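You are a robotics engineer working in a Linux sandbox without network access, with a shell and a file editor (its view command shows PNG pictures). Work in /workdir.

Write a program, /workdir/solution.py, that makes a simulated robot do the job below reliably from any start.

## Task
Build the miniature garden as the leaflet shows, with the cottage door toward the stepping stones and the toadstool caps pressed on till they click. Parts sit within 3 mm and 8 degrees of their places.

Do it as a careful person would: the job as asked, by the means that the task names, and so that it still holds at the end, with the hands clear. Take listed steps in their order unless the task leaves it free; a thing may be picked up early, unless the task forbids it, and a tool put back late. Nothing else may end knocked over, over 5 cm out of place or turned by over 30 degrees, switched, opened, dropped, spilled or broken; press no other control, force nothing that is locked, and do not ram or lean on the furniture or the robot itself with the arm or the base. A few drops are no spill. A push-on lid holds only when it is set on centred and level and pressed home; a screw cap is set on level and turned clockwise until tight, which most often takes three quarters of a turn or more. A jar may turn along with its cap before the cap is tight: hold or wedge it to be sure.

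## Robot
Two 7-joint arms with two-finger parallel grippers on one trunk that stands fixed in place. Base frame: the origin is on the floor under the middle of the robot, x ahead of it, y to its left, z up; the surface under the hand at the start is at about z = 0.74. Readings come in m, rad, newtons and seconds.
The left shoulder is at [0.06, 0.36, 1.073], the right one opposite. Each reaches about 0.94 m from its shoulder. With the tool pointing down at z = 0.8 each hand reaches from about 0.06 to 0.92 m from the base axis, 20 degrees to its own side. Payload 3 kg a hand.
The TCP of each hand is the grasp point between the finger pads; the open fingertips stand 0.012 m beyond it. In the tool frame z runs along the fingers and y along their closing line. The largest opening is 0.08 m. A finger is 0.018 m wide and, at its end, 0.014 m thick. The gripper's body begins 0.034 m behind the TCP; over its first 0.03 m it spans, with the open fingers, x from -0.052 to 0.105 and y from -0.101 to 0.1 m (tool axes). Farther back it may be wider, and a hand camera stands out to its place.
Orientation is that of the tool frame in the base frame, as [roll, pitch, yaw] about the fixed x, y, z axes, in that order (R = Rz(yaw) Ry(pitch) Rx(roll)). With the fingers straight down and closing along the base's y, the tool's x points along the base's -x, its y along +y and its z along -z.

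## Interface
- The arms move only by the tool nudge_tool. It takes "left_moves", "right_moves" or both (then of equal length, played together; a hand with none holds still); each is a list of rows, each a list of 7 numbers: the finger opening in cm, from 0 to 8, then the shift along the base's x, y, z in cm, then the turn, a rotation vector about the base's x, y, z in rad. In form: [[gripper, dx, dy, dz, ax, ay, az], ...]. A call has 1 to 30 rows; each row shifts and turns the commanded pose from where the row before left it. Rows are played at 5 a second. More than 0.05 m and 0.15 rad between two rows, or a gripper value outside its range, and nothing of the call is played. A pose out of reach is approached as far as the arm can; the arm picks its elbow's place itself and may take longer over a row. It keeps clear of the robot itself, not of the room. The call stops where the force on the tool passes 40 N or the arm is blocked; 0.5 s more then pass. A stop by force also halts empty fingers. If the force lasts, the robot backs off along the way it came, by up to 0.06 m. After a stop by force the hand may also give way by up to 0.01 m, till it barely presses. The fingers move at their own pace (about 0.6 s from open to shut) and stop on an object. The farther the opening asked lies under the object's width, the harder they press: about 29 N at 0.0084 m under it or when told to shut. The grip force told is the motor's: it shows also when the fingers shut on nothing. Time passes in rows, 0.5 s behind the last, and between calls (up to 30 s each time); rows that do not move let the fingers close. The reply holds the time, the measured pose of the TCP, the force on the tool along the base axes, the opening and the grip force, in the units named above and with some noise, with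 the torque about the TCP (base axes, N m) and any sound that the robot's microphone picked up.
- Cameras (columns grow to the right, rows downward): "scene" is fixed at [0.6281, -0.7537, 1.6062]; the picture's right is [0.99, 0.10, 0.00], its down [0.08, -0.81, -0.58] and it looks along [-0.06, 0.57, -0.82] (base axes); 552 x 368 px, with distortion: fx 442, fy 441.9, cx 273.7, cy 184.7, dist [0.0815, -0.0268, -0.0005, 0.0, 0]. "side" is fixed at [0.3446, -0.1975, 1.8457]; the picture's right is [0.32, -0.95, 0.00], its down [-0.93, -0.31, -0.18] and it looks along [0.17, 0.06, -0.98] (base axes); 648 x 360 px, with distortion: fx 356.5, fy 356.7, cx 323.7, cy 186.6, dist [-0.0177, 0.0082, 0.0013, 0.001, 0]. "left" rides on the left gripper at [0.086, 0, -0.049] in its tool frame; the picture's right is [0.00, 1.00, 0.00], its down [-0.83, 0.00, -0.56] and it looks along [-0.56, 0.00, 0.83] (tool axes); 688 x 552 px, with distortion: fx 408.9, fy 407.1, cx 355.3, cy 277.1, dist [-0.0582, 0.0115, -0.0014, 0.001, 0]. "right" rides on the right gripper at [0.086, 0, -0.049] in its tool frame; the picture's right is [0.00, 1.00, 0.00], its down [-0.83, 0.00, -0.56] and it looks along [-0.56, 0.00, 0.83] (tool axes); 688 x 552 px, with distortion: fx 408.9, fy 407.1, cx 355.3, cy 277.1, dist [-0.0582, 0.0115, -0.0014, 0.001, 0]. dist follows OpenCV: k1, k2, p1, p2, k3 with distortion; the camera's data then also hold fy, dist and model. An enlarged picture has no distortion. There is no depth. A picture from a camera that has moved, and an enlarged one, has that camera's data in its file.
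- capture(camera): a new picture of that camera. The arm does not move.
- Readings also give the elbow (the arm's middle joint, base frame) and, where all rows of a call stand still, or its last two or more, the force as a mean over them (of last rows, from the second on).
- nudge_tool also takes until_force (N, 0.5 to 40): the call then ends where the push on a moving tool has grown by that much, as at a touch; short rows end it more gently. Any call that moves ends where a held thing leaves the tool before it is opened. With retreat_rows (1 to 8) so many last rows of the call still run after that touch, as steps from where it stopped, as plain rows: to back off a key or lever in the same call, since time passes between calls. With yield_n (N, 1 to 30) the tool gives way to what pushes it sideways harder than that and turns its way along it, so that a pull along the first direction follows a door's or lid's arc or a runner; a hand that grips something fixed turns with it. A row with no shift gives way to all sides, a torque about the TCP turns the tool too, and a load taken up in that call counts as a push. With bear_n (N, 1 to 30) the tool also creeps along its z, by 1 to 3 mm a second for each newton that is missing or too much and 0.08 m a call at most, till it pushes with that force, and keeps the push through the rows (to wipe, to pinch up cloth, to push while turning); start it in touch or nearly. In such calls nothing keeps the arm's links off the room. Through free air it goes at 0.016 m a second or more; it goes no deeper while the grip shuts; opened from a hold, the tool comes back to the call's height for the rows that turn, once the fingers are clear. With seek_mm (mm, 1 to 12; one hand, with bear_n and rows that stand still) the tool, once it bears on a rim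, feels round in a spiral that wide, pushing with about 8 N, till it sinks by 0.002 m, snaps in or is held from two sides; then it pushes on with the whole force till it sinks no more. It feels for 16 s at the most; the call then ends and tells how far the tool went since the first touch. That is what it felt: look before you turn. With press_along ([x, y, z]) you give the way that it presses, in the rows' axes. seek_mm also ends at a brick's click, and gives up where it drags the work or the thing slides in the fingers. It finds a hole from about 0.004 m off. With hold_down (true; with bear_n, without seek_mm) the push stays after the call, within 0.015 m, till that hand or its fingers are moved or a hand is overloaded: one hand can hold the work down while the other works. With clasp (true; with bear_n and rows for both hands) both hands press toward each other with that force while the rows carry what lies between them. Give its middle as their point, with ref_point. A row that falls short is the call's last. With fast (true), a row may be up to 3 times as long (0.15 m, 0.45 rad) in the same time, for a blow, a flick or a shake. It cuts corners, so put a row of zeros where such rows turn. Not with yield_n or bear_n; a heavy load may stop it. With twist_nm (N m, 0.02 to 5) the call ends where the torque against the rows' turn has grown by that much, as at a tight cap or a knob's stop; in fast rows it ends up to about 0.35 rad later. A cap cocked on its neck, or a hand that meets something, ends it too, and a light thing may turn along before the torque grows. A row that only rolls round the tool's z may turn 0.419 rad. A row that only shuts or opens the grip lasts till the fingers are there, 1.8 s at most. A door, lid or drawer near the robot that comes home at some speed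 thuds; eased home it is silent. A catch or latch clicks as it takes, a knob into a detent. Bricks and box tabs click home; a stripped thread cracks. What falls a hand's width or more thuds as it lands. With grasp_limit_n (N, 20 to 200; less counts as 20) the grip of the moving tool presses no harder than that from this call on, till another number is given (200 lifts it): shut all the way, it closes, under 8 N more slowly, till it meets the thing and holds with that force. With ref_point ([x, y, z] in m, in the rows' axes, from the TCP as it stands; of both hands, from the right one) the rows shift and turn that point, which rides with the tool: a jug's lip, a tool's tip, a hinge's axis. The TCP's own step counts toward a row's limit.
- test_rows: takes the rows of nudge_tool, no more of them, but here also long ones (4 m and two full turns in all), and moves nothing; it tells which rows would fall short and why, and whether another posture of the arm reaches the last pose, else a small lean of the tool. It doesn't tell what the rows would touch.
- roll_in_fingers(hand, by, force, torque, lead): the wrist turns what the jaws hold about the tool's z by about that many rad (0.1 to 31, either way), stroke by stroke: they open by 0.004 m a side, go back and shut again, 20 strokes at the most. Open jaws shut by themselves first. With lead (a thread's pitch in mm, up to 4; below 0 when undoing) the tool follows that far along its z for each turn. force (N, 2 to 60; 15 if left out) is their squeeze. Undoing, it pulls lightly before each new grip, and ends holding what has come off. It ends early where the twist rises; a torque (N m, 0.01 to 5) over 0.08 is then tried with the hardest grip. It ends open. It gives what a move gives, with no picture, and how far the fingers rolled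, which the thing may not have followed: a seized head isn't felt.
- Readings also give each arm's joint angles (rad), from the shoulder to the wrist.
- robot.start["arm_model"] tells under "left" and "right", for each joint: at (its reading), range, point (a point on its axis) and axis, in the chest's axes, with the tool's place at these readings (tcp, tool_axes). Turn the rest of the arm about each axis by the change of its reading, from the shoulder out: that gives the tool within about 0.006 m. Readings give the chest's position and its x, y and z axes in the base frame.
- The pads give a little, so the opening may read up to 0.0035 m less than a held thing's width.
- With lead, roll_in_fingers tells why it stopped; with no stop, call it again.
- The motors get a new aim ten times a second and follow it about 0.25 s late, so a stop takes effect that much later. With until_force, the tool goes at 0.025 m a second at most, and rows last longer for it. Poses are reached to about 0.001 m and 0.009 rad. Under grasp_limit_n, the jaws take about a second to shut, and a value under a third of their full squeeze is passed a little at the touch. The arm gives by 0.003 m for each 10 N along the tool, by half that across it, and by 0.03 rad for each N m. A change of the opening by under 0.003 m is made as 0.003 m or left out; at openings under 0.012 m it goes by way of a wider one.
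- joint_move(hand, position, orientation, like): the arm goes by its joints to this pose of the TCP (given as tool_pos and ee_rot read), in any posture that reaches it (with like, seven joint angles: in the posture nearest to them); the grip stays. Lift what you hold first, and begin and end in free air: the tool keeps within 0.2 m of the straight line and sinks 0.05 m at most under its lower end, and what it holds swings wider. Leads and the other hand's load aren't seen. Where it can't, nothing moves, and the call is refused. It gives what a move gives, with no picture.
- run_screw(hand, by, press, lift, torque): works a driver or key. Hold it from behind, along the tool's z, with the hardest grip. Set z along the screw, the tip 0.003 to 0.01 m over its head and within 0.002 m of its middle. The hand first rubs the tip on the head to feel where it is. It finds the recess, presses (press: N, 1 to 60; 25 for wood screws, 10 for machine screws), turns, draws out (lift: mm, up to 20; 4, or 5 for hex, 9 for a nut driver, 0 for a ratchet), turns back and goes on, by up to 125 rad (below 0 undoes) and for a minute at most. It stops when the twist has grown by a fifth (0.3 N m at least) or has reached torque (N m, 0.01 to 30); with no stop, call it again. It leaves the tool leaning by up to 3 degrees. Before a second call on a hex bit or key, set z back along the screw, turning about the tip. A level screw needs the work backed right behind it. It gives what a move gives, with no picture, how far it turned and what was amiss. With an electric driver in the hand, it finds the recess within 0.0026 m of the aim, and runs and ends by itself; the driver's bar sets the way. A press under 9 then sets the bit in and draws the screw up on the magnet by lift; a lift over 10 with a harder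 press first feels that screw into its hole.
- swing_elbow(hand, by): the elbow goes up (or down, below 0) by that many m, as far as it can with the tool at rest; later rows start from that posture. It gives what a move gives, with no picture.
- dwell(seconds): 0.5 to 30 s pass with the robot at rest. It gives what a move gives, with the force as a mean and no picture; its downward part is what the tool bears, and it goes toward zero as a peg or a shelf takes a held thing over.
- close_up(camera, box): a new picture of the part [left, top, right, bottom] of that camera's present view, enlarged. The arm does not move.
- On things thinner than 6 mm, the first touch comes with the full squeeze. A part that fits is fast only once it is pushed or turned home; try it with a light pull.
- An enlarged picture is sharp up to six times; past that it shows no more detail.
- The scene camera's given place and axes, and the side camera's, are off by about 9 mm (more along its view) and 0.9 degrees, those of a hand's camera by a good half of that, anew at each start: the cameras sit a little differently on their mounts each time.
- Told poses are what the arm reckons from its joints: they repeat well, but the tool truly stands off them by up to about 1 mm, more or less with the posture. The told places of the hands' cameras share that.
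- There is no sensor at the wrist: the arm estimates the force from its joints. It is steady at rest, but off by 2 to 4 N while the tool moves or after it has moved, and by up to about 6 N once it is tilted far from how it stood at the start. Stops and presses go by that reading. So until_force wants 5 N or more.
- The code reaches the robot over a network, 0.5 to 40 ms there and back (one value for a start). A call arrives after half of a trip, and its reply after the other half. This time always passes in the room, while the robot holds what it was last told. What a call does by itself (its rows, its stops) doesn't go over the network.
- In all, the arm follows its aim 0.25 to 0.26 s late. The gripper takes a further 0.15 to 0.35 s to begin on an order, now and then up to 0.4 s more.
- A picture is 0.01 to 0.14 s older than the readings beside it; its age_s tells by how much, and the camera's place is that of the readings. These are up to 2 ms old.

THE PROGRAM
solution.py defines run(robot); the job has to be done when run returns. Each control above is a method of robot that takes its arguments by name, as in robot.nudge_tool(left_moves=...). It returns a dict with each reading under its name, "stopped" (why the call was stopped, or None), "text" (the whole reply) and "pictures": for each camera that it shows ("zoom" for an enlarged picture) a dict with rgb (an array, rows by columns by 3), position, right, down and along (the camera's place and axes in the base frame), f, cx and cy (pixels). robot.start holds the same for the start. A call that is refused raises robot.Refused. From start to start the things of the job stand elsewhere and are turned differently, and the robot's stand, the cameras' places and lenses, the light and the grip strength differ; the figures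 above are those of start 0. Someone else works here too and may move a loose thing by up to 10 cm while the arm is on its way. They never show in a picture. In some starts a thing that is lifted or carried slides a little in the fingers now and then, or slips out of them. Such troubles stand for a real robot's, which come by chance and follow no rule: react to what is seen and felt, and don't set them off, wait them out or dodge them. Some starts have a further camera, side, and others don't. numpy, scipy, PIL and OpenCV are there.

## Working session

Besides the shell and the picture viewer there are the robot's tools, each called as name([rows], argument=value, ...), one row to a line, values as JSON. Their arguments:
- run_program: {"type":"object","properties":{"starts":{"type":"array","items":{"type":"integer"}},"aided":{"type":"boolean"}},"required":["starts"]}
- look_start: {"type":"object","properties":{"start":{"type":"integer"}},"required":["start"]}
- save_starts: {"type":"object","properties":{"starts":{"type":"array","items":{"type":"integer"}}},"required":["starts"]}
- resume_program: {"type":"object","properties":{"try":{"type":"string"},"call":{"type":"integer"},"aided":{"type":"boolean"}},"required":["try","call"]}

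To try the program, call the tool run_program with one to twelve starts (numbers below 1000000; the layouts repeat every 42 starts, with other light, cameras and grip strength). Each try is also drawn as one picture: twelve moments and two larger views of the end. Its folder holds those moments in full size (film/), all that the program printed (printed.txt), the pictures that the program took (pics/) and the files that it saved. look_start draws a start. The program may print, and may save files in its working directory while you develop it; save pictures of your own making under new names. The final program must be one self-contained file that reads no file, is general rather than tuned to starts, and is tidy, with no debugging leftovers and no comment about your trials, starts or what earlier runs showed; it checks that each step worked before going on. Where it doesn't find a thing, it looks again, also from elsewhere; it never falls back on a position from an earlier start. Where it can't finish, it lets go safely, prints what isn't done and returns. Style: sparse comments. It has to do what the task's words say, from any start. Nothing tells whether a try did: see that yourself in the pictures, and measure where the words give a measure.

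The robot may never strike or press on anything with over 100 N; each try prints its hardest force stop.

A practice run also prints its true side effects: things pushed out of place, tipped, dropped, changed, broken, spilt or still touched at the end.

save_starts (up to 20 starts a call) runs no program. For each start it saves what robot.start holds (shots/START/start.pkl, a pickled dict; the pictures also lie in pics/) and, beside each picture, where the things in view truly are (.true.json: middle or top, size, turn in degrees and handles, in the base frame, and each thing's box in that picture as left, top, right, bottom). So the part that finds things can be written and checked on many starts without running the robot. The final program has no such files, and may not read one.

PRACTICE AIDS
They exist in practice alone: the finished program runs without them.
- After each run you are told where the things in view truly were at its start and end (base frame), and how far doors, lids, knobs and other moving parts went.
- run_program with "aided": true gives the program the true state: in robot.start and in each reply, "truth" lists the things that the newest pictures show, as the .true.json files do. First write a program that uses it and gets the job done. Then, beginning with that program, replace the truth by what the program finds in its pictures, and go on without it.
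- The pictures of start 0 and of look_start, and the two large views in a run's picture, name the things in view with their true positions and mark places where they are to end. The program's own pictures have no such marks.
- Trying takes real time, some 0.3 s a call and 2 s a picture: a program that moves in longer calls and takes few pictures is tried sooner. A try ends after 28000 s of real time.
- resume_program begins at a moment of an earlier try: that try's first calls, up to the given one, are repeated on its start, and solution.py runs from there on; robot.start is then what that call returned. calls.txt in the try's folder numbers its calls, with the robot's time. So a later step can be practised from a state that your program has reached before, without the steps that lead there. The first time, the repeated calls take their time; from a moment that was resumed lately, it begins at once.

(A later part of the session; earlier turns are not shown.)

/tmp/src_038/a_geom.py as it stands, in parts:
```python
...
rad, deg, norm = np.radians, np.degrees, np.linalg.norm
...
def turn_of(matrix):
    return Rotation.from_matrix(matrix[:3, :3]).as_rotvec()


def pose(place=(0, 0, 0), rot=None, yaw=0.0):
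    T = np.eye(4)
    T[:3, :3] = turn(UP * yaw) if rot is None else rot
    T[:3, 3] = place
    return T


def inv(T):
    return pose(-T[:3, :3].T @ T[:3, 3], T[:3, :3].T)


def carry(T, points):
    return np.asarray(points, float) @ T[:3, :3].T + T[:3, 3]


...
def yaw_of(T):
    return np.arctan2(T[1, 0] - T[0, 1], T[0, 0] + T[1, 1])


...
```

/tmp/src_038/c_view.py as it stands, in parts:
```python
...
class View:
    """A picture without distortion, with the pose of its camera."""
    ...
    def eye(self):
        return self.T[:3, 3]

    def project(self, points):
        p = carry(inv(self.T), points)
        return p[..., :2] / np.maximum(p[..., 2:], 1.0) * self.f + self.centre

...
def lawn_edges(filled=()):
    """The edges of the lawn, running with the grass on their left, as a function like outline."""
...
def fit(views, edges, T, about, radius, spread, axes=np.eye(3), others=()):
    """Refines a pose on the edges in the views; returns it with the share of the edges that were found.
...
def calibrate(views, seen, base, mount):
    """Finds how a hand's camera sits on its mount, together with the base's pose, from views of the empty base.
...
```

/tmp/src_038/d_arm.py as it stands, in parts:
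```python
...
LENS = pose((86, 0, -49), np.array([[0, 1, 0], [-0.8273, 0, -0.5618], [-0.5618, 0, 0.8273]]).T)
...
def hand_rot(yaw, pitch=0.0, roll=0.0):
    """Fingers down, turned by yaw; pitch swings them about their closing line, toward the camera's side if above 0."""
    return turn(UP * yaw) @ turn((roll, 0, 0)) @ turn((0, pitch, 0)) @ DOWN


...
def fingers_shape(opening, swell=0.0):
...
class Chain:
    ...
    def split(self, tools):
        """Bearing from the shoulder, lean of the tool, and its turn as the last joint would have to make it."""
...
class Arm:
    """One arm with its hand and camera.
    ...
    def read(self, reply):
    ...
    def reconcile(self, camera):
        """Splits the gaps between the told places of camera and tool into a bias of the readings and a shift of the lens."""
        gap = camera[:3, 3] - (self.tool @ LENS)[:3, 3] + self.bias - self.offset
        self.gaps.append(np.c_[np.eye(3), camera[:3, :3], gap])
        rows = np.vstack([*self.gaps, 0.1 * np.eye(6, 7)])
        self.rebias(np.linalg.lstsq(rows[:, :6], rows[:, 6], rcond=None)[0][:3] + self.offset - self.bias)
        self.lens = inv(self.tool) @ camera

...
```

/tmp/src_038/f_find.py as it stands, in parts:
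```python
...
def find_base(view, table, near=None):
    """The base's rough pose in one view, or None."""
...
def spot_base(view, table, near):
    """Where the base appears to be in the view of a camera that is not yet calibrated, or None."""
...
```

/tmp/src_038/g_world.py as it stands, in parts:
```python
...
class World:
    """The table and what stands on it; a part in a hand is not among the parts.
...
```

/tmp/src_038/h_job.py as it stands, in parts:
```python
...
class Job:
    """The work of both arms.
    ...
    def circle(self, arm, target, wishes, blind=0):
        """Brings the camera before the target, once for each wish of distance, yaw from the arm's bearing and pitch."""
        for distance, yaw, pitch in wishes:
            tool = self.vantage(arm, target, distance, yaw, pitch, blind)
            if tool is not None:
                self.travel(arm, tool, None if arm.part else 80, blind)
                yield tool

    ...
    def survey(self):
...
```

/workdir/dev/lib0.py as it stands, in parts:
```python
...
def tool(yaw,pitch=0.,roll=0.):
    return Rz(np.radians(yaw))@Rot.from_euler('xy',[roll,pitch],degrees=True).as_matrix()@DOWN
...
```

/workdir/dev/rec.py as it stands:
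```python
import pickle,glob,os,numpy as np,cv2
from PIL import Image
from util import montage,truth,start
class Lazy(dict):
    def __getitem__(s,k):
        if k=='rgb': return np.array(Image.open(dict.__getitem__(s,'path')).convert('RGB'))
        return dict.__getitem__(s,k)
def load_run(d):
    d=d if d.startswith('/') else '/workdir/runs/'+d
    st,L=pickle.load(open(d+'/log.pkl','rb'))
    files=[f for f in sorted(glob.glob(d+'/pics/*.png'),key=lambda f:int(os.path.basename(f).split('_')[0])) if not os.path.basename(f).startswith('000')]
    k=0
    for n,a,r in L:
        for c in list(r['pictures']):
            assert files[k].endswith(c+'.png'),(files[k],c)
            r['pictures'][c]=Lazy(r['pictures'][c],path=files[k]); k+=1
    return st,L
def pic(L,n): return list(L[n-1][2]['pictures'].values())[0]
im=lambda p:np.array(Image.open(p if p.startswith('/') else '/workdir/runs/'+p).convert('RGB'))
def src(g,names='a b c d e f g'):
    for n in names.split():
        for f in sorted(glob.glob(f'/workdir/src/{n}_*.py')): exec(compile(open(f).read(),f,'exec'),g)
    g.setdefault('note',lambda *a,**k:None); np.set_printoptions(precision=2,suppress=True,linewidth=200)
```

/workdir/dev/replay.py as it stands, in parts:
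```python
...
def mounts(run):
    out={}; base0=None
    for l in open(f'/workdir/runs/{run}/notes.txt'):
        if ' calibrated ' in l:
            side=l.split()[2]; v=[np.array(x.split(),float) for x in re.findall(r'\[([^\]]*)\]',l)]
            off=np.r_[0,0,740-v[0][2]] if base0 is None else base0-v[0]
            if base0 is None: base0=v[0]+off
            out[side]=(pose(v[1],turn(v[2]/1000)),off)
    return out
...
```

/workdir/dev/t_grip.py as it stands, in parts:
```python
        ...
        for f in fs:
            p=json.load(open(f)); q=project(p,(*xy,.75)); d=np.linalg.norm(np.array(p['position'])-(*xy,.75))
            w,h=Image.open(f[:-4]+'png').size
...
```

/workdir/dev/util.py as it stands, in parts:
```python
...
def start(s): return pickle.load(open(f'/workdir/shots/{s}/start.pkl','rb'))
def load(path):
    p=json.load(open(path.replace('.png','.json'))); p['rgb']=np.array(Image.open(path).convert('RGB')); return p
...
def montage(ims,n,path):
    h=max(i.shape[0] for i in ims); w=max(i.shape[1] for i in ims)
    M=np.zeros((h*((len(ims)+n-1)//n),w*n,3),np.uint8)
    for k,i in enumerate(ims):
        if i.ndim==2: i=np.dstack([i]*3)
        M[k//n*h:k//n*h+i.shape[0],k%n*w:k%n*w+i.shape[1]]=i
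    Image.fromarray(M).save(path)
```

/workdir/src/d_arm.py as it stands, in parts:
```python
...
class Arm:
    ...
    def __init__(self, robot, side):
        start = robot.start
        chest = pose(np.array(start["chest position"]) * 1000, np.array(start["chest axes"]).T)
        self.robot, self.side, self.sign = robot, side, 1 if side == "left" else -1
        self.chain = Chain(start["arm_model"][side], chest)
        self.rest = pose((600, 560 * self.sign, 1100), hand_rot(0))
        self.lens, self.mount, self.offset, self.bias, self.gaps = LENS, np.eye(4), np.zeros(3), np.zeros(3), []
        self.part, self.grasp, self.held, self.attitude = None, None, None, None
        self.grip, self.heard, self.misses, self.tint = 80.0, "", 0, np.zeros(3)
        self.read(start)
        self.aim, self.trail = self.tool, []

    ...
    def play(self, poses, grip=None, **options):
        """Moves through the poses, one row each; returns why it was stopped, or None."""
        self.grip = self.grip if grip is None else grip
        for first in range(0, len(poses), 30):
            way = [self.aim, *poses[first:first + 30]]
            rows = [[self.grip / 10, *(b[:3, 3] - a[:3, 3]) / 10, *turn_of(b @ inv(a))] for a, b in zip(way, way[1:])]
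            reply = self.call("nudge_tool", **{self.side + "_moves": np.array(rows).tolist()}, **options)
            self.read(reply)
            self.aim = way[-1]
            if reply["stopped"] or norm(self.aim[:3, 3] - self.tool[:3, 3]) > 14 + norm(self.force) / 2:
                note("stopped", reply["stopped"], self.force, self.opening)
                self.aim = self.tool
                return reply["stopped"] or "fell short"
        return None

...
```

```bash
cd /workdir/dev; python3 - <<'EOF'
import glob,os,numpy as np,cv2
from PIL import Image
from util import montage
r='040_start168'
fs=sorted(glob.glob(f'/workdir/runs/{r}/pics/*.png'),key=lambda f:int(os.path.basename(f).split('_')[0]))
calls=[l.split() for l in open(f'/workdir/runs/{r}/calls.txt') if l.split()[-1] in('capture','close_up')]
fs=[f for f in fs if not os.path.basename(f).startswith('000')]
print(len(fs),len(calls))
ims=[]
for f,c in zip(fs,calls):
    if 145<int(c[0])<300:
        i=np.ascontiguousarray(np.array(Image.open(f).convert('RGB').resize((258,207)))[::-1,::-1]); cv2.putText(i,f'{c[0]} {c[1]}',(4,18),0,.55,(255,255,0),2); ims.append(i)
print(len(ims))
montage(ims[:56],7,'/tmp/m_168.png')
EOF
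```

```text
147 147
45
```

View /tmp/m_168.png

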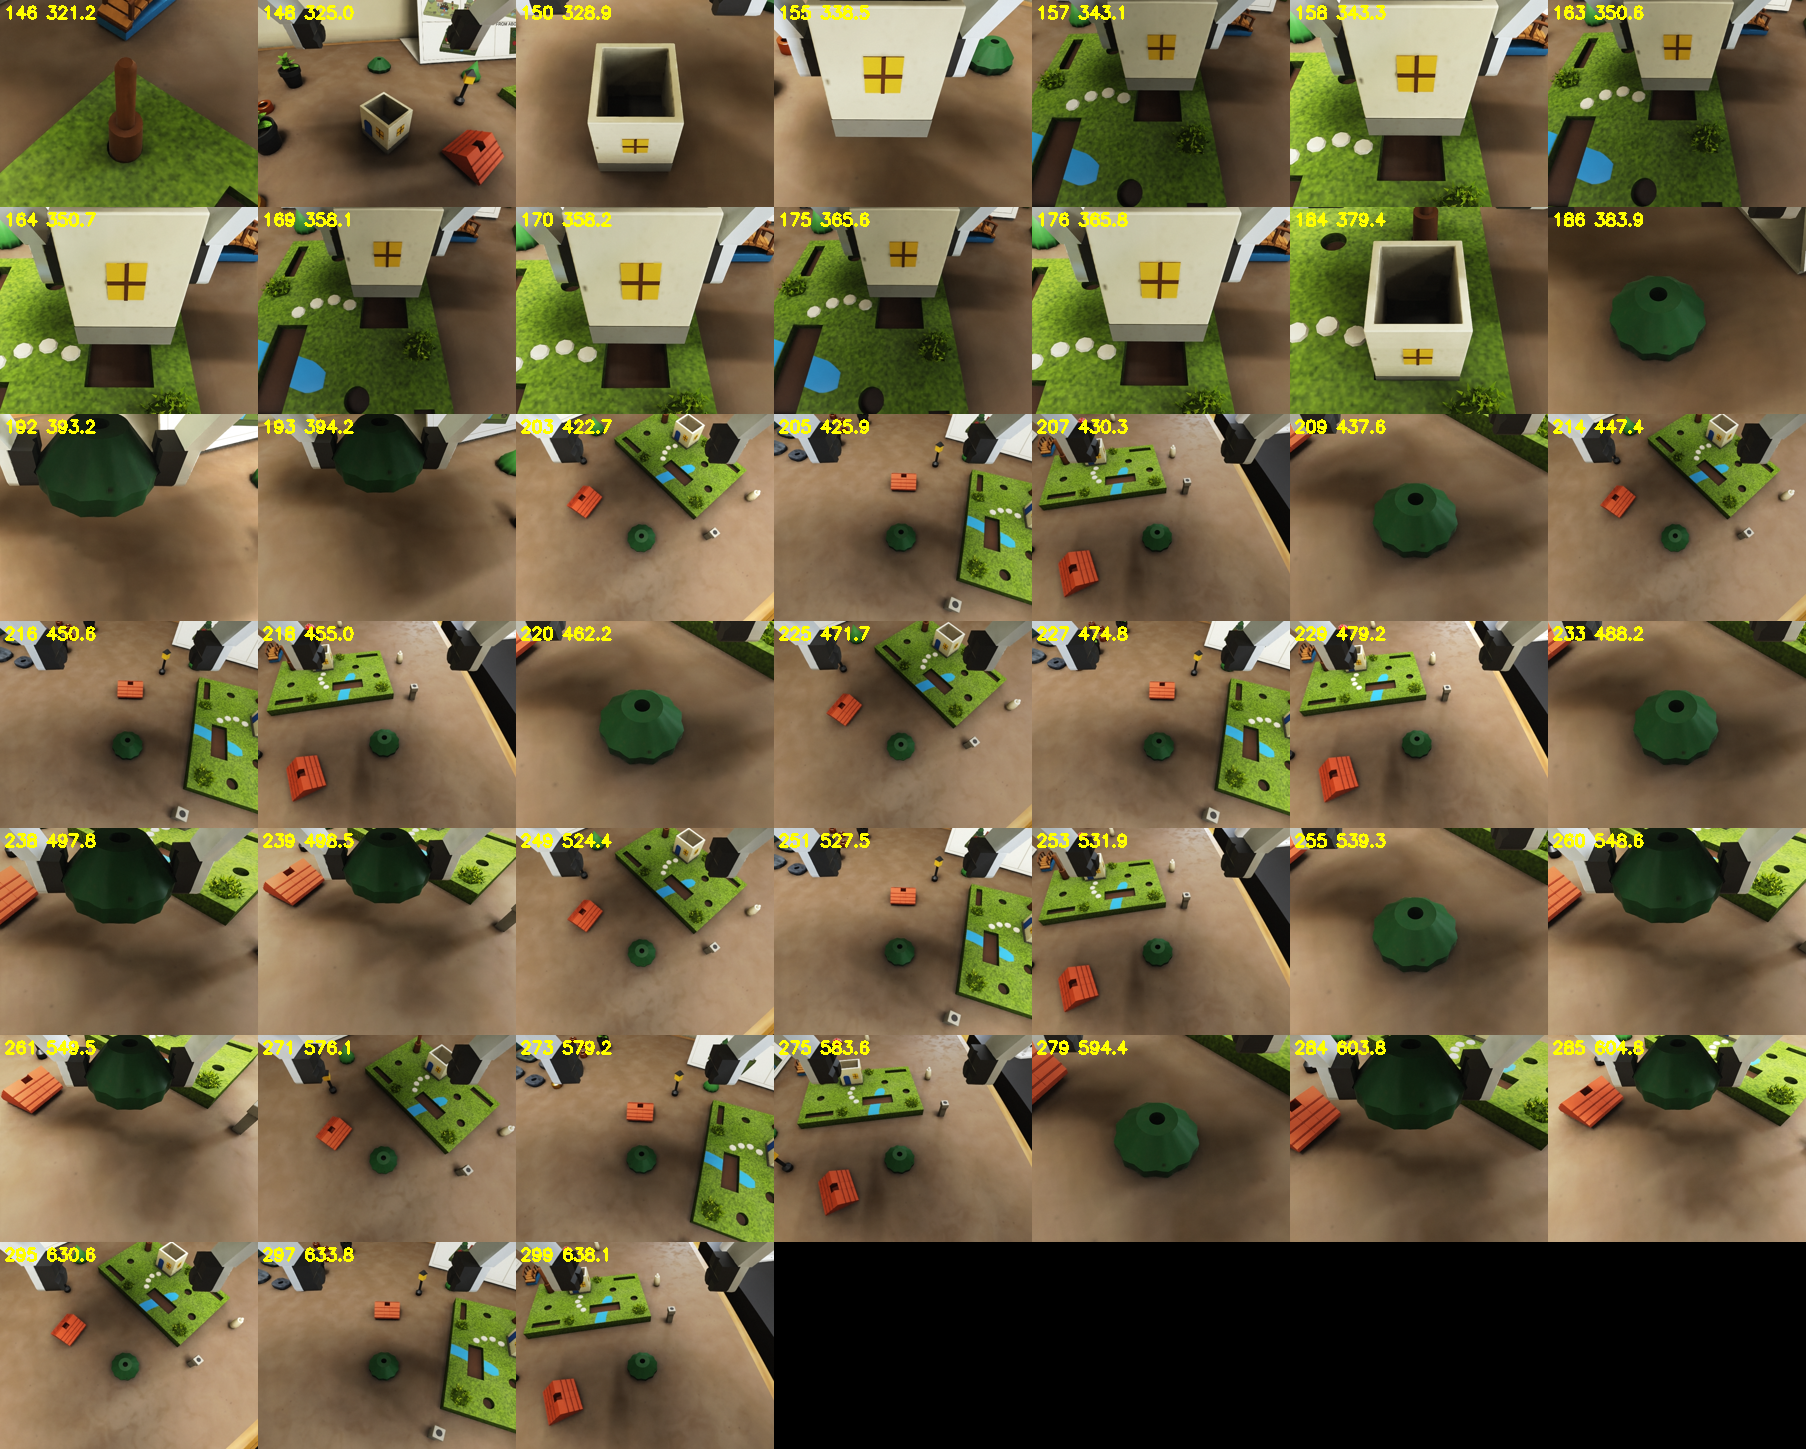

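```bash
cd /workdir/dev; cat > t_cal2.py <<'EOF'
from replay import *
from util import load
def pics(run):
    V={'right':[],'left':[]}
    for f in sorted(glob.glob(f'/workdir/runs/{run}/pics/*.png'),key=lambda f:int(os.path.basename(f).split('_')[0])):
        n,c=os.path.basename(f)[:-4].split('_')
        if int(n) and c in V and len(V[c])<27: V[c].append(f)
    return V
def resurvey2(run):
    V=pics(run)
    class R: start=start_
    j=Job(R); J.append(j)
    def mk(arm,p):
        v=View(load(p)); v.tool=v.told@inv(LENS); v.blockers=[(fingers_shape(80,5),v.tool)]; return v
    j.overlook=lambda arm,*a: [mk(arm,V[arm.side].pop(0)) for _ in range(4)]
    j.watch=lambda arm,*a: [mk(arm,V[arm.side].pop(0))] if V[arm.side] else []
    j.survey()
start_=start(0); J=[]
if __name__=='__main__':
  def study(self,views): raise StopIteration
  World.study=study
  for run in sys.argv[1:]:
    def note(*w,**k):
        if w[0] in('calibrated','lawn'): print(*[round(float(x),2) if isinstance(x,(float,np.floating)) else x for x in w])
    try: resurvey2(run)
    except StopIteration: pass
    print(run,[a.offset for a in J[-1].arms])
EOF
python3 t_cal2.py 040_start168; sed -n 1,94p ../runs/040_start168/calls.txt | awk '{printf "%s %s %s; ", $1,$2,substr($4,1,3)}'; echo;  sed -n 110,236p ../src/c_view.py
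```

```text
040_start168 [array([ 0.  ,  0.  , -0.59]), array([-0.42,  0.28,  1.92])]
1 3.5 nud; 2 6.0 nud; 3 6.0 cap; 4 7.8 nud; 5 7.8 cap; 6 11.1 nud; 7 11.1 cap; 8 12.7 nud; 9 12.8 cap; 10 18.9 nud; 11 19.0 cap; 12 22.1 nud; 13 22.2 cap; 14 24.6 nud; 15 24.6 cap; 16 29.4 nud; 17 29.4 cap; 18 31.7 nud; 19 31.7 cap; 20 42.6 nud; 21 44.4 nud; 22 44.5 cap; 23 46.3 nud; 24 46.3 cap; 25 49.5 nud; 26 49.6 cap; 27 51.2 nud; 28 51.2 cap; 29 61.4 nud; 30 61.5 cap; 31 64.1 nud; 32 64.2 cap; 33 66.6 nud; 34 66.6 cap; 35 70.9 nud; 36 70.9 cap; 37 73.1 nud; 38 73.2 cap; 39 106.9 nud; 40 107.0 clo; 41 108.7 nud; 42 110.8 nud; 43 112.8 nud; 44 116.3 nud; 45 116.4 clo; 46 116.8 clo; 47 121.9 nud; 48 123.7 nud; 49 124.6 nud; 50 128.7 nud; 51 129.7 nud; 52 131.6 nud; 53 133.7 nud; 54 136.9 nud; 55 138.5 nud; 56 138.6 cap; 57 141.7 nud; 58 141.8 cap; 59 146.1 nud; 60 146.2 cap; 61 152.3 nud; 62 152.4 clo; 63 154.2 nud; 64 156.3 nud; 65 158.2 nud; 66 161.8 nud; 67 161.8 clo; 68 162.1 clo; 69 166.9 nud; 70 168.7 nud; 71 169.6 nud; 72 173.6 nud; 73 174.6 nud; 74 176.5 nud; 75 178.6 nud; 76 181.8 nud; 77 183.4 nud; 78 183.5 cap; 79 186.5 nud; 80 186.6 cap; 81 190.8 nud; 82 190.9 cap; 83 198.0 nud; 84 198.1 clo; 85 199.8 nud; 86 202.0 nud; 87 203.9 nud; 88 207.5 nud; 89 207.5 clo; 90 207.9 clo; 91 213.0 nud; 92 214.7 nud; 93 215.7 nud; 94 219.7 nud; 
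    """How strongly a picture changes across the edges of a model, at a range of offsets from them."""
    STEPS = 20

    def __init__(self, view, T, edges, reach, others=()):
        local, tangents, colour = edges(carry(inv(T), view.eye))
        points, tangents = carry(T, local), tangents @ T[:3, :3].T
        pixels = view.project(points)
        way = unit(view.project(points + 0.1 * tangents) - pixels)
        self.scale = view.f / np.median(carry(inv(view.T), points)[:, 2])
        self.step = max(reach * self.scale / self.STEPS, 0.35)
        self.offsets = np.arange(-self.STEPS, self.STEPS + 1) * self.step
        keep = view.inside(pixels, 3) & view.unhidden(points, others)
        self.view, self.local, self.pixels, way = view, local[keep], pixels[keep], way[keep]
        self.normals = np.c_[-way[:, 1], way[:, 0]]
        self.strength, self.grain = np.zeros((len(way), len(self.offsets))), 1.0
        if not keep.any():
            return
        image = cv2.GaussianBlur(view.rgb.astype(np.float32), (0, 0), max(0.6, 0.7 * self.step))
        grid = self.pixels[:, None] + self.offsets[:, None] * self.normals[:, None]
        slide = max(1.0, 0.3 * self.scale) * way[:, None]
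        profile = sum(view.sample(image, grid + s * slide) for s in (-1, 0, 1)) / 3
        change = np.gradient(profile, axis=1) * max(1.0, 1.0 / self.step)
        change *= 120 / (40 + profile.mean((1, 2), keepdims=True))
        self.strength = norm(change, axis=2) if colour is None else np.maximum(change @ colour, 0)
        self.grain = max(np.percentile(norm(change, axis=2), 30), 1.0)

    def trust(self, strength):
        return 1 - 1 / (1 + (strength / (3 * self.grain)) ** 2)

    def matches(self, reach):
        """For each point the offset of the best edge within reach, and its weight."""
        s, reach = self.strength, max(reach * self.scale, 1.5)
        peak = np.zeros_like(s)
        peak[:, 1:-1] = s[:, 1:-1] * ((s[:, 1:-1] >= s[:, :-2]) & (s[:, 1:-1] > s[:, 2:]))
        k = (np.sqrt(peak) * np.exp(-(self.offsets / reach) ** 2) * (abs(self.offsets) <= reach)).argmax(1)
        rows, k = np.arange(len(s)), np.clip(k, 1, s.shape[1] - 2)
        a, b, c = s[rows, k - 1], s[rows, k], s[rows, k + 1]
        offset = self.offsets[k] + self.step * np.clip(0.5 * (a - c) / np.minimum(a - 2 * b + c, -1e-6), -0.5, 0.5)
        weight = self.trust(peak[rows, k]) * (abs(offset) <= reach)
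        return offset, weight

    def jacobian(self, T, about):
        """Pixels across each edge per unit of twist of the model."""
        points = carry(T, self.local)
        p = carry(inv(self.view.T), points)
        g = np.c_[self.normals, -(self.normals * p[:, :2]).sum(1) / p[:, 2]] * self.view.f / p[:, 2:]
        g = g @ self.view.T[:3, :3].T
        return np.c_[g, np.cross(points - about, g)]


def robust_step(J, miss, weight, soft, stiffness, strain):
    """The least-squares step that pays little heed to outliers, held back by springs that are already strained."""
    step = np.zeros(J.shape[1])
    for _ in range(5):
        w = weight / soft ** 2 / (1 + ((miss - J @ step) / soft) ** 2) / 8
        step = np.linalg.solve(J.T @ (J * w[:, None]) + np.diag(stiffness), J.T @ (w * miss) - stiffness * strain)
    return step


def fit(views, edges, T, about, radius, spread, axes=np.eye(3), others=()):
    """Refines a pose on the edges in the views; returns it with the share of the edges that were found.

    spread: how far off it may be, along and about the given axes through the point about.
    """
    if not views:
        return T, 0
    basis = np.kron(np.eye(2), axes) * spread
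    size = np.multiply(spread, [1, 1, 1, radius, radius, radius])

    def scan(u, span):
        now, grid = twisted(T, basis @ u, about), np.zeros((11 ** 3, 6))
        grid[:, np.argsort(-size)[:3]] = list(itertools.product(np.linspace(-span, span, 11), repeat=3))
        score, count = np.zeros(len(grid)), 1
        for view in views:
            found = Edges(view, now, edges, 1.4 * span * size.max(), others)
            some = np.arange(0, len(found.local), len(found.local) // 250 + 1)
            at = np.rint(grid @ (found.jacobian(now, about)[some] @ basis).T / found.step).astype(int) + Edges.STEPS
            wide = maximum_filter1d(found.trust(found.strength[some]), 3)
            wide[:, [0, -1]] = 0
            score, count = score + wide[np.arange(len(some)), np.clip(at, 0, 2 * Edges.STEPS)].sum(1), count + len(some)
        return u + grid[np.argsort(0.005 * ((grid + u) ** 2).sum(1) - score / count)]

    def polish(u):
        for reach in (1.2, 0.8, 0.5):
            now = twisted(T, basis @ u, about)
            found = [Edges(view, now, edges, reach * 1.2, others) for view in views]
            miss, weight = np.hstack([f.matches(reach) for f in found])
            scale = np.concatenate([np.full(len(f.local), f.scale) for f in found])
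            J = np.vstack([f.jacobian(now, about) for f in found]) @ basis
            step = robust_step(J, miss, weight, np.maximum(0.4, scale * reach / 4), np.ones(6), u)
            u = u + step
        near = abs(miss - J @ step) < np.maximum(0.9, 0.3 * scale)
        return (weight * near).sum() / (len(miss) + 5) - 0.004 * u @ u, (np.sqrt(weight) * near).sum() / (len(miss) + 5), u

    guesses, ranked = [np.zeros(6)], scan(np.zeros(6), 2.5)
    for _ in range(2):
        guesses.append(scan(ranked[0], 0.8)[0] if size.max() > 1.5 else ranked[0])
        ranked = ranked[norm(ranked - ranked[0], axis=1) > 1.6]
    _, share, u = max(map(polish, guesses), key=lambda result: result[0])
    return twisted(T, basis @ u, about), share


def calibrate(views, seen, base, mount):
    """Finds how a hand's camera sits on its mount, together with the base's pose, from views of the empty base.

    seen: where the base appears to be in each view.
    """
    edges, moved = lawn_edges(), np.zeros(10)
    stiffness = 1 / np.array([50, 50, 10, 1, 5, 5, 12, 0.012, 0.012, 0.012]) ** 2
    found = [Edges(view, T, edges, 2.4, [(SHRUBS, T)]) for view, T in zip(views, seen)]
    for reach, soft in ((2, 10), (2, 3), (2, 1.5), (2, 1), (1.2, 0.6), (0.8, 0.4), (0.8, 0.4)):
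        if soft <= 1:
            found = [Edges(view, base, edges, 1.2 * reach, [(SHRUBS, base)]) for view in views]
        rows = []
        for view, f in zip(views, found):
            miss, weight = f.matches(reach)
            miss += ((f.pixels - view.project(carry(base, f.local))) * f.normals).sum(1)
            camera = -f.jacobian(base, view.eye) @ np.kron(np.eye(2), view.T[:3, :3])
            rows.append(np.c_[f.jacobian(base, base[:3, 3])[:, [0, 1, 2, 5]], camera, miss, weight])
        rows = np.vstack(rows)
        step = robust_step(rows[:, :10], rows[:, 10], rows[:, 11], soft, stiffness, moved)
        moved += step
        base = twisted(base, np.r_[step[:3], 0, 0, step[3]], base[:3, 3])
        mount = mount @ pose(step[4:7], turn(step[7:]))
        for view in views:
            view.T = view.told @ mount
    return base, mount, np.average(abs(rows[:, 10] - rows[:, :10] @ step) < 0.8, weights=rows[:, 11] + 0.1)
```

```bash
cd /workdir/dev; sed -i 's/^    try: resurvey2(run)/    import replay; replay.note=note\n    try: resurvey2(run)/' t_cal2.py; python3 t_cal2.py 040_start168 | grep -v lawn; python3 - <<'EOF'
import glob,re,numpy as np
np.set_printoptions(precision=2,suppress=True,linewidth=200)
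rows=[]
for f in sorted(glob.glob('/workdir/runs/0[23]*/notes.txt')):
    for l in open(f):
        if ' calibrated ' in l:
            v=[np.array(x.split(),float) for x in re.findall(r'\[([^\]]*)\]',l)]
            rows.append((l.split()[2]=='left',int(l.split()[3]),v[0][2]-740,*v[1],*v[2],float(l.split()[-1])))
R=np.array(rows)
for s in (0,1):
    r=R[R[:,0]==s]; print(s,len(r)); print(np.percentile(r[:,1:],[0,5,50,95,100],axis=0))
EOF
```

```text
calibrated right 9 [565.94 -77.17 740.59] -172.37 [ 2.32 -5.78 -1.2 ] [2.69 4.41 3.17] 0.94
calibrated left 7 [566.36 -77.46 738.08] -172.41 [ 5.71 -2.16  5.56] [  3.9  -11.05 -11.61] 0.71
040_start168 [array([ 0.  ,  0.  , -0.59]), array([-0.42,  0.28,  1.92])]
0 57
[[  7.    -1.07  -5.46  -5.81 -16.19 -12.43 -12.26 -11.69   0.92]
 [  7.    -0.32  -5.08  -5.   -15.67  -8.53  -9.33  -7.08   0.93]
 [  9.    -0.04  -0.68  -0.59  -0.43  -1.11  -2.03  -0.47   0.96]
 [  9.     0.56   4.49   4.54   7.98   7.94   9.59   6.65   0.99]
 [  9.     0.99   5.37   5.72  12.26   8.84  16.89  10.07   0.99]]
1 57
[[  7.    -0.85  -8.14  -6.01 -10.8  -11.47 -16.43  -8.2    0.83]
 [  7.     0.04  -4.36  -4.79  -6.41 -10.87 -11.08  -7.36   0.91]
 [  7.     0.64   0.14   0.31   1.54  -0.37  -0.15   1.75   0.96]
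 [  9.     1.18   5.15   3.63  10.33  12.99   7.98   9.93   0.98]
 [  9.     1.57   6.77   5.7   12.71  17.65  15.89  14.45   0.99]]
```

```bash
cd /workdir/dev; cat > t_cal3.py <<'EOF'
from t_cal2 import *
run=sys.argv[1]; side=sys.argv[2]
def views_(run,side):
    out=[]
    for p in pics(run)[side][:9]:
        v=View(load(p)); v.tool=v.told@inv(LENS); v.blockers=[(fingers_shape(80,5),v.tool)]; out.append(v)
    return out
views=views_(run,side)
rough=next((T for T in (find_base(view,740) for view in views[:4][::-1]) if T is not None), None)
print('rough',None if rough is None else (rough[:3,3],deg(yaw_of(rough))))
if rough is None: rough=pose((565.9,-77.2,740),yaw=rad(-172.37))
seen={view:T for view in views for T in [spot_base(view,740,rough)] if T is not None}
for k,v in enumerate(views):
    if v in seen: print(k,seen[v][:3,3],deg(yaw_of(seen[v])).round(2))
base,mount,sh=calibrate(list(seen),list(seen.values()),rough,np.eye(4)); print('first',base[:3,3],mount[:3,3],turn_of(mount)*1000,sh)
for it in range(4):
    for v in views: v.T=v.told@mount
    fits={view:fit([view],lawn_edges(),base,base[:3,3],130,(1.5,1.5,1.5,0.002,0.002,0.006)) for view in views}
    print([ (k,round(s,2),(T[:3,3]-base[:3,3]).round(1).tolist()) for k,(T,s) in enumerate(fits.values())])
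    seen={view:T for view,(T,s) in fits.items() if s>0.5}
    base,mount,sh=calibrate(list(seen),list(seen.values()),base,mount); print('next',len(seen),base[:3,3],mount[:3,3],turn_of(mount)*1000,sh)
    if it==0:
        ims=[]
        for v in views[2:]:
            v.T=v.told@mount; i=v.rgb.copy(); pts=carry(base,lawn_edges()(None)[0])
            for q in v.project(pts): cv2.circle(i,(int(np.clip(q[0],-99,999)*8),int(np.clip(q[1],-99,999)*8)),6,(255,0,255),-1,cv2.LINE_AA,3)
            ims.append(i[::-1,::-1])
        montage(ims[1:],3,'/tmp/m_cal.png')
EOF
python3 t_cal3.py 040_start168 left | sed 's/np.float64//g'
```

```text
rough None
2 [567.13 -77.21 742.57] -172.81
3 [567.78 -77.96 741.21] -172.74
4 [566.13 -79.02 744.07] -172.85
5 [562.2  -78.63 744.36] -172.87
6 [564.56 -77.56 742.81] -172.88
7 [562.94 -77.28 743.82] -172.94
8 [564.21 -74.02 742.45] -172.89
first [566.35 -77.45 738.1 ] [ 5.69 -2.13  5.55] [  4.04 -10.96 -11.7 ] 0.7139717093760237
[(0, (0.0), [0.0, 0.0, 0.0]), (1, (0.0), [0.0, 0.0, 0.0]), (2, (0.92), [0.2, 0.1, 2.1]), (3, (0.91), [-0.1, 1.2, 0.7]), (4, (0.9), [0.0, 0.1, -0.2]), (5, (0.89), [-0.5, -0.7, -0.5]), (6, (0.9), [0.1, 1.7, -0.5]), (7, (0.94), [0.3, -0.1, -0.0]), (8, (0.81), [-0.5, 0.7, -1.4])]
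next 7 [566.37 -77.45 738.07] [ 5.7  -2.16  5.57] [  3.94 -11.01 -11.73] 0.7147871171330881
[(0, (0.0), [0.0, 0.0, 0.0]), (1, (0.0), [0.0, 0.0, 0.0]), (2, (0.91), [0.2, 0.0, 2.1]), (3, (0.91), [-0.1, 1.2, 0.8]), (4, (0.9), [0.0, 0.1, -0.2]), (5, (0.89), [-0.5, -0.7, -0.5]), (6, (0.9), [0.1, 1.7, -0.5]), (7, (0.94), [0.2, -0.1, -0.0]), (8, (0.81), [-0.5, 0.7, -1.4])]
next 7 [566.37 -77.45 738.06] [ 5.71 -2.17  5.58] [  3.9  -11.03 -11.68] 0.712643333795518
[(0, (0.0), [0.0, 0.0, 0.0]), (1, (0.0), [0.0, 0.0, 0.0]), (2, (0.91), [0.2, 0.0, 2.0]), (3, (0.91), [-0.1, 1.3, 0.8]), (4, (0.9), [0.0, 0.1, -0.2]), (5, (0.89), [-0.5, -0.7, -0.5]), (6, (0.9), [0.1, 1.7, -0.5]), (7, (0.94), [0.2, -0.1, -0.0]), (8, (0.81), [-0.5, 0.7, -1.4])]
next 7 [566.37 -77.45 738.06] [ 5.71 -2.19  5.58] [  3.81 -11.06 -11.58] 0.7174524170507859
[(0, (0.0), [0.0, 0.0, 0.0]), (1, (0.0), [0.0, 0.0, 0.0]), (2, (0.92), [0.2, 0.0, 2.0]), (3, (0.91), [-0.1, 1.2, 0.8]), (4, (0.9), [0.0, 0.2, -0.2]), (5, (0.89), [-0.5, -0.7, -0.4]), (6, (0.9), [0.1, 1.8, -0.5]), (7, (0.94), [0.2, -0.1, -0.1]), (8, (0.81), [-0.5, 0.7, -1.4])]
next 7 [566.36 -77.45 738.09] [ 5.7  -2.16  5.56] [  3.91 -11.03 -11.57] 0.718185584207713
```

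View /tmp/m_cal.png

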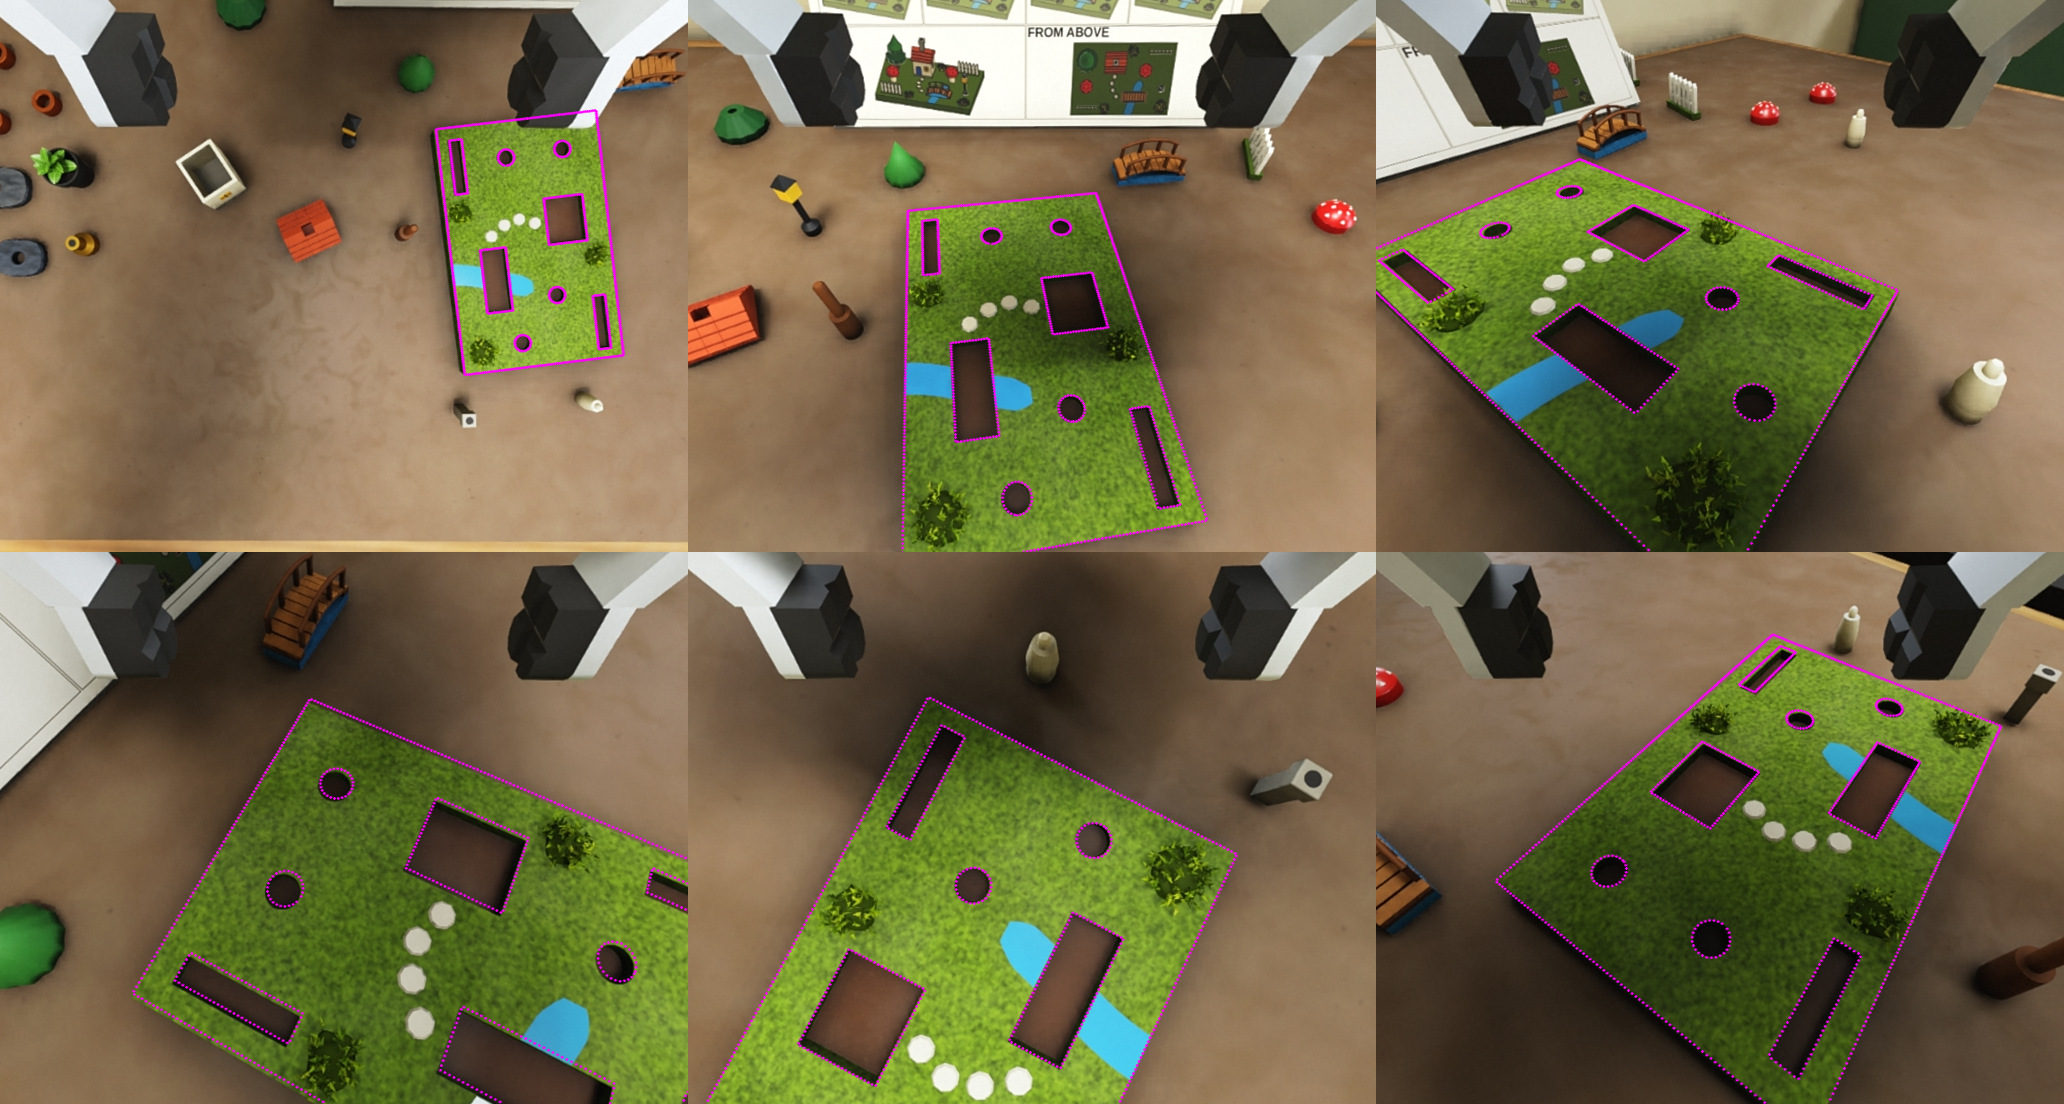

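```bash
cd /workdir/dev; cat > t_cal4.py <<'EOF'
from t_cal2 import *
import json
run=sys.argv[1]; side=sys.argv[2]
views=[]
for p in pics(run)[side][:9]:
    v=View(load(p)); v.tool=v.told@inv(LENS); v.blockers=[(fingers_shape(80,5),v.tool)]; views.append(v); print(json.load(open(p[:-3]+'json'))['age_s'],v.tool[:3,3],deg(turn_of(v.tool@inv(pose(rot=hand_rot(0))))))
rough=pose((565.9,-77.2,740),yaw=rad(-172.37))
seen={view:T for view in views for T in [spot_base(view,740,rough)] if T is not None}
for k,out in enumerate(views):
    if out not in seen: continue
    for v in views: v.T=v.told
    s={v:T for v,T in seen.items() if v is not out}
    base,mount,sh=calibrate(list(s),list(s.values()),rough,np.eye(4)); out.T=out.told@mount
    T,q=fit([out],lawn_edges(),base,base[:3,3],130,(2,2,2,0.005,0.005,0.006))
    print('without',k,base[:3,3],mount[:3,3],turn_of(mount)*1000,round(sh,2),'its own miss',T[:3,3]-base[:3,3],turn_of(T@inv(base))*1000,round(q,2))
EOF
python3 t_cal4.py 040_start168 left; grep -n "def fingers_shape" -A22 ../src/d_arm.py; grep -n "LENS =" ../src/*.py
```

```text
0.126 [ 580.03  450.29 1100.52] [-0.06 34.75 -0.11]
0.12 [ 720.18  429.94 1080.01] [ 0.1  15.09 -0.19]
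0.124 [ 680.16  100.04 1100.19] [ 0.05 14.78 -0.09]
0.111 [ 580.34  130.04 1099.87] [-0.05 34.55  0.01]
0.126 [520.58 -76.12 980.17] [ 0.2   0.02 -0.66]
0.102 [471.55 -60.11 885.46] [ -5.96 -14.49 -45.48]
0.1 [653.33 -94.55 884.66] [  7.68  13.66 -56.38]
0.1 [ 442.19 -122.82  873.88] [  37.81   11.48 -141.56]
0.095 [636.23 -66.05 890.8 ] [   0.24    0.08 -136.9 ]
without 2 [565.91 -77.25 738.9 ] [ 5.14 -0.67  4.17] [  7.3   -8.25 -21.31] 0.66 its own miss [ 1.99 -1.64  2.82] [-6.75 -1.11  4.55] 0.92
without 3 [565.76 -76.7  739.68] [ 1.6  -1.51  3.43] [  4.13   5.15 -16.9 ] 0.84 its own miss [ 2.12  3.39 -2.64] [ 5.75 -2.13  3.31] 0.9
without 4 [566.6  -77.6  737.64] [ 5.85 -3.23  5.56] [ -0.71 -11.95  -8.08] 0.73 its own miss [0.24 0.32 0.11] [-8.72 -7.29 -7.45] 0.9
without 5 [565.81 -76.44 738.23] [ 2.61 -1.14  4.23] [ 6.81 -0.19 -8.7 ] 0.69 its own miss [-1.07 -1.27  0.93] [ 1.64  1.63 -5.28] 0.88
without 6 [566.15 -77.56 738.55] [ 5.56 -1.77  5.16] [  4.5  -11.14  -9.98] 0.74 its own miss [ 0.3   1.83 -0.46] [ 1.22  4.51 -0.8 ] 0.91
without 7 [566.89 -75.79 743.7 ] [ 4.19 -0.11 -1.04] [ 0.37 -4.64 -3.32] 0.77 its own miss [-2.02 -3.68  1.09] [ 4.65 -2.18  0.16] 0.95
without 8 [565.69 -77.68 740.25] [ 3.92 -1.65  2.89] [ 2.78 -8.13 -4.56] 0.85 its own miss [ 0.19  2.44 -0.99] [10.16 -4.2  -2.27] 0.86
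54:def fingers_shape(opening, swell=0.0):
55-    half, solids = opening / 2, []
56-    for s in (-1, 1):
57-        solids += [box(pm(9 + swell), (s * (half - swell), s * (half + 14.5 + swell)), (-5.5 - swell, 12.3 + swell), "black"),
58-                   prism([(s * (half + y), z) for y, z in ((7 - swell, -4), (15 + swell, -4), (19 - swell, -23),
59-                                                           (27 + swell, -23))], pm(10.5 + swell), 0, "white"),
60-                   box(pm(10.5 + swell), (s * (half + 13 - swell), s * (half + 27 + swell)), (-36, -22), "white")]
61-    return Shape(solids)
62-
63-
64-class Chain:
65-    """The kinematics of one arm, for many poses at once; balked: poses that the arm has failed to get to."""
66-
67-    def __init__(self, model, chest):
68-        self.rest, self.limits = np.array(model["at"]), np.array(model["range"])
69-        self.points = carry(chest, np.array(model["point"]) * 1000)
70-        self.axes = unit(np.array(model["axis"])) @ chest[:3, :3].T
71-        axes = Rotation.from_matrix(np.array(model["tool_axes"]).T).as_matrix()
72-        self.tool = chest @ pose(np.array(model["tcp"]) * 1000, axes)
73-        self.shoulder, self.sense = self.points[0], np.sign(self.axes[0, 2])
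74-        self.body, self.balked = np.sort(BODY * [[1], [self.sense], [1]]), []
75-
76-    def forward(self, q):
../src/d_arm.py:6:LENS = pose((86, 0, -49), np.array([[0, 1, 0], [-0.8273, 0, -0.5618], [-0.5618, 0, 0.8273]]).T)
```

```bash
cd /workdir/dev; cat > t_fing.py <<'EOF'
from replay import *
D=[]
for f in sorted(glob.glob('/workdir/runs/0[23]*/log.pkl')):
    run=f.split('/')[-2]
    try: st,L=load_run(run); M=mounts(run)
    except Exception as e: print(run,'skip',repr(e)[:50]); continue
    share={l.split()[2]:float(l.split()[-1]) for l in open(f'/workdir/runs/{run}/notes.txt') if ' calibrated ' in l}
    class R: start=st
    for side in M:
        arm=Arm(R,side); P=[]; Q=[]
        for n,k,r in L:
            if n=='nudge_tool' and side+'_moves' in k: arm.read(r)
            if n=='capture' and k['camera']==side:
                p=r['pictures'][side]; axes=np.array([p['right'],p['down'],p['along']],float).T
                arm.reconcile(pose(np.array(p['position'])*1000,Rotation.from_matrix(axes).as_matrix())); P.append(dict(p)); Q.append((arm.joints,arm.opening,arm.lens))
                if len(P)==9: break
        D.append(dict(run=run,side=side,pics=P,Q=Q,lens=arm.lens,bias=arm.bias,mount=M[side][0],offset=M[side][1],share=share[side],model=st['arm_model'][side]))
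pickle.dump(D,open('/tmp/fing.pkl','wb'))
print(len(D))
sh=np.array([np.r_[(inv(LENS)@d['lens'])[:3,3],turn_of(inv(LENS)@d['lens'])*1000,d['bias'],d['Q'][0][1]] for d in D])
print(np.percentile(sh,[0,5,50,95,100],axis=0))
ims=[]
for d in D[:60:15]:
    v=View(Lazy(d['pics'][2])); i=v.rgb[::-1,::-1]
    ims+=[cv2.resize(np.hstack([i[:160,70:230],i[:160,460:620]]),None,None,3,3,cv2.INTER_CUBIC)]
montage(ims,2,'/tmp/m_f.png')
EOF
python3 t_fing.py
```

```text
114
[[-0.37 -0.4  -0.55 -3.42 -2.96 -2.7  -0.98 -0.99 -1.15 79.9 ]
 [-0.23 -0.26 -0.28 -2.47 -1.89 -1.76 -0.77 -0.86 -1.   79.9 ]
 [ 0.02 -0.03  0.11 -0.73 -0.01 -0.21  0.17 -0.01 -0.49 80.  ]
 [ 0.31  0.22  1.2   1.04  1.75  1.4   0.98  0.83  0.1  80.2 ]
 [ 0.39  0.36  3.51  1.39  2.67  2.68  1.07  1.18  0.42 80.2 ]]
```

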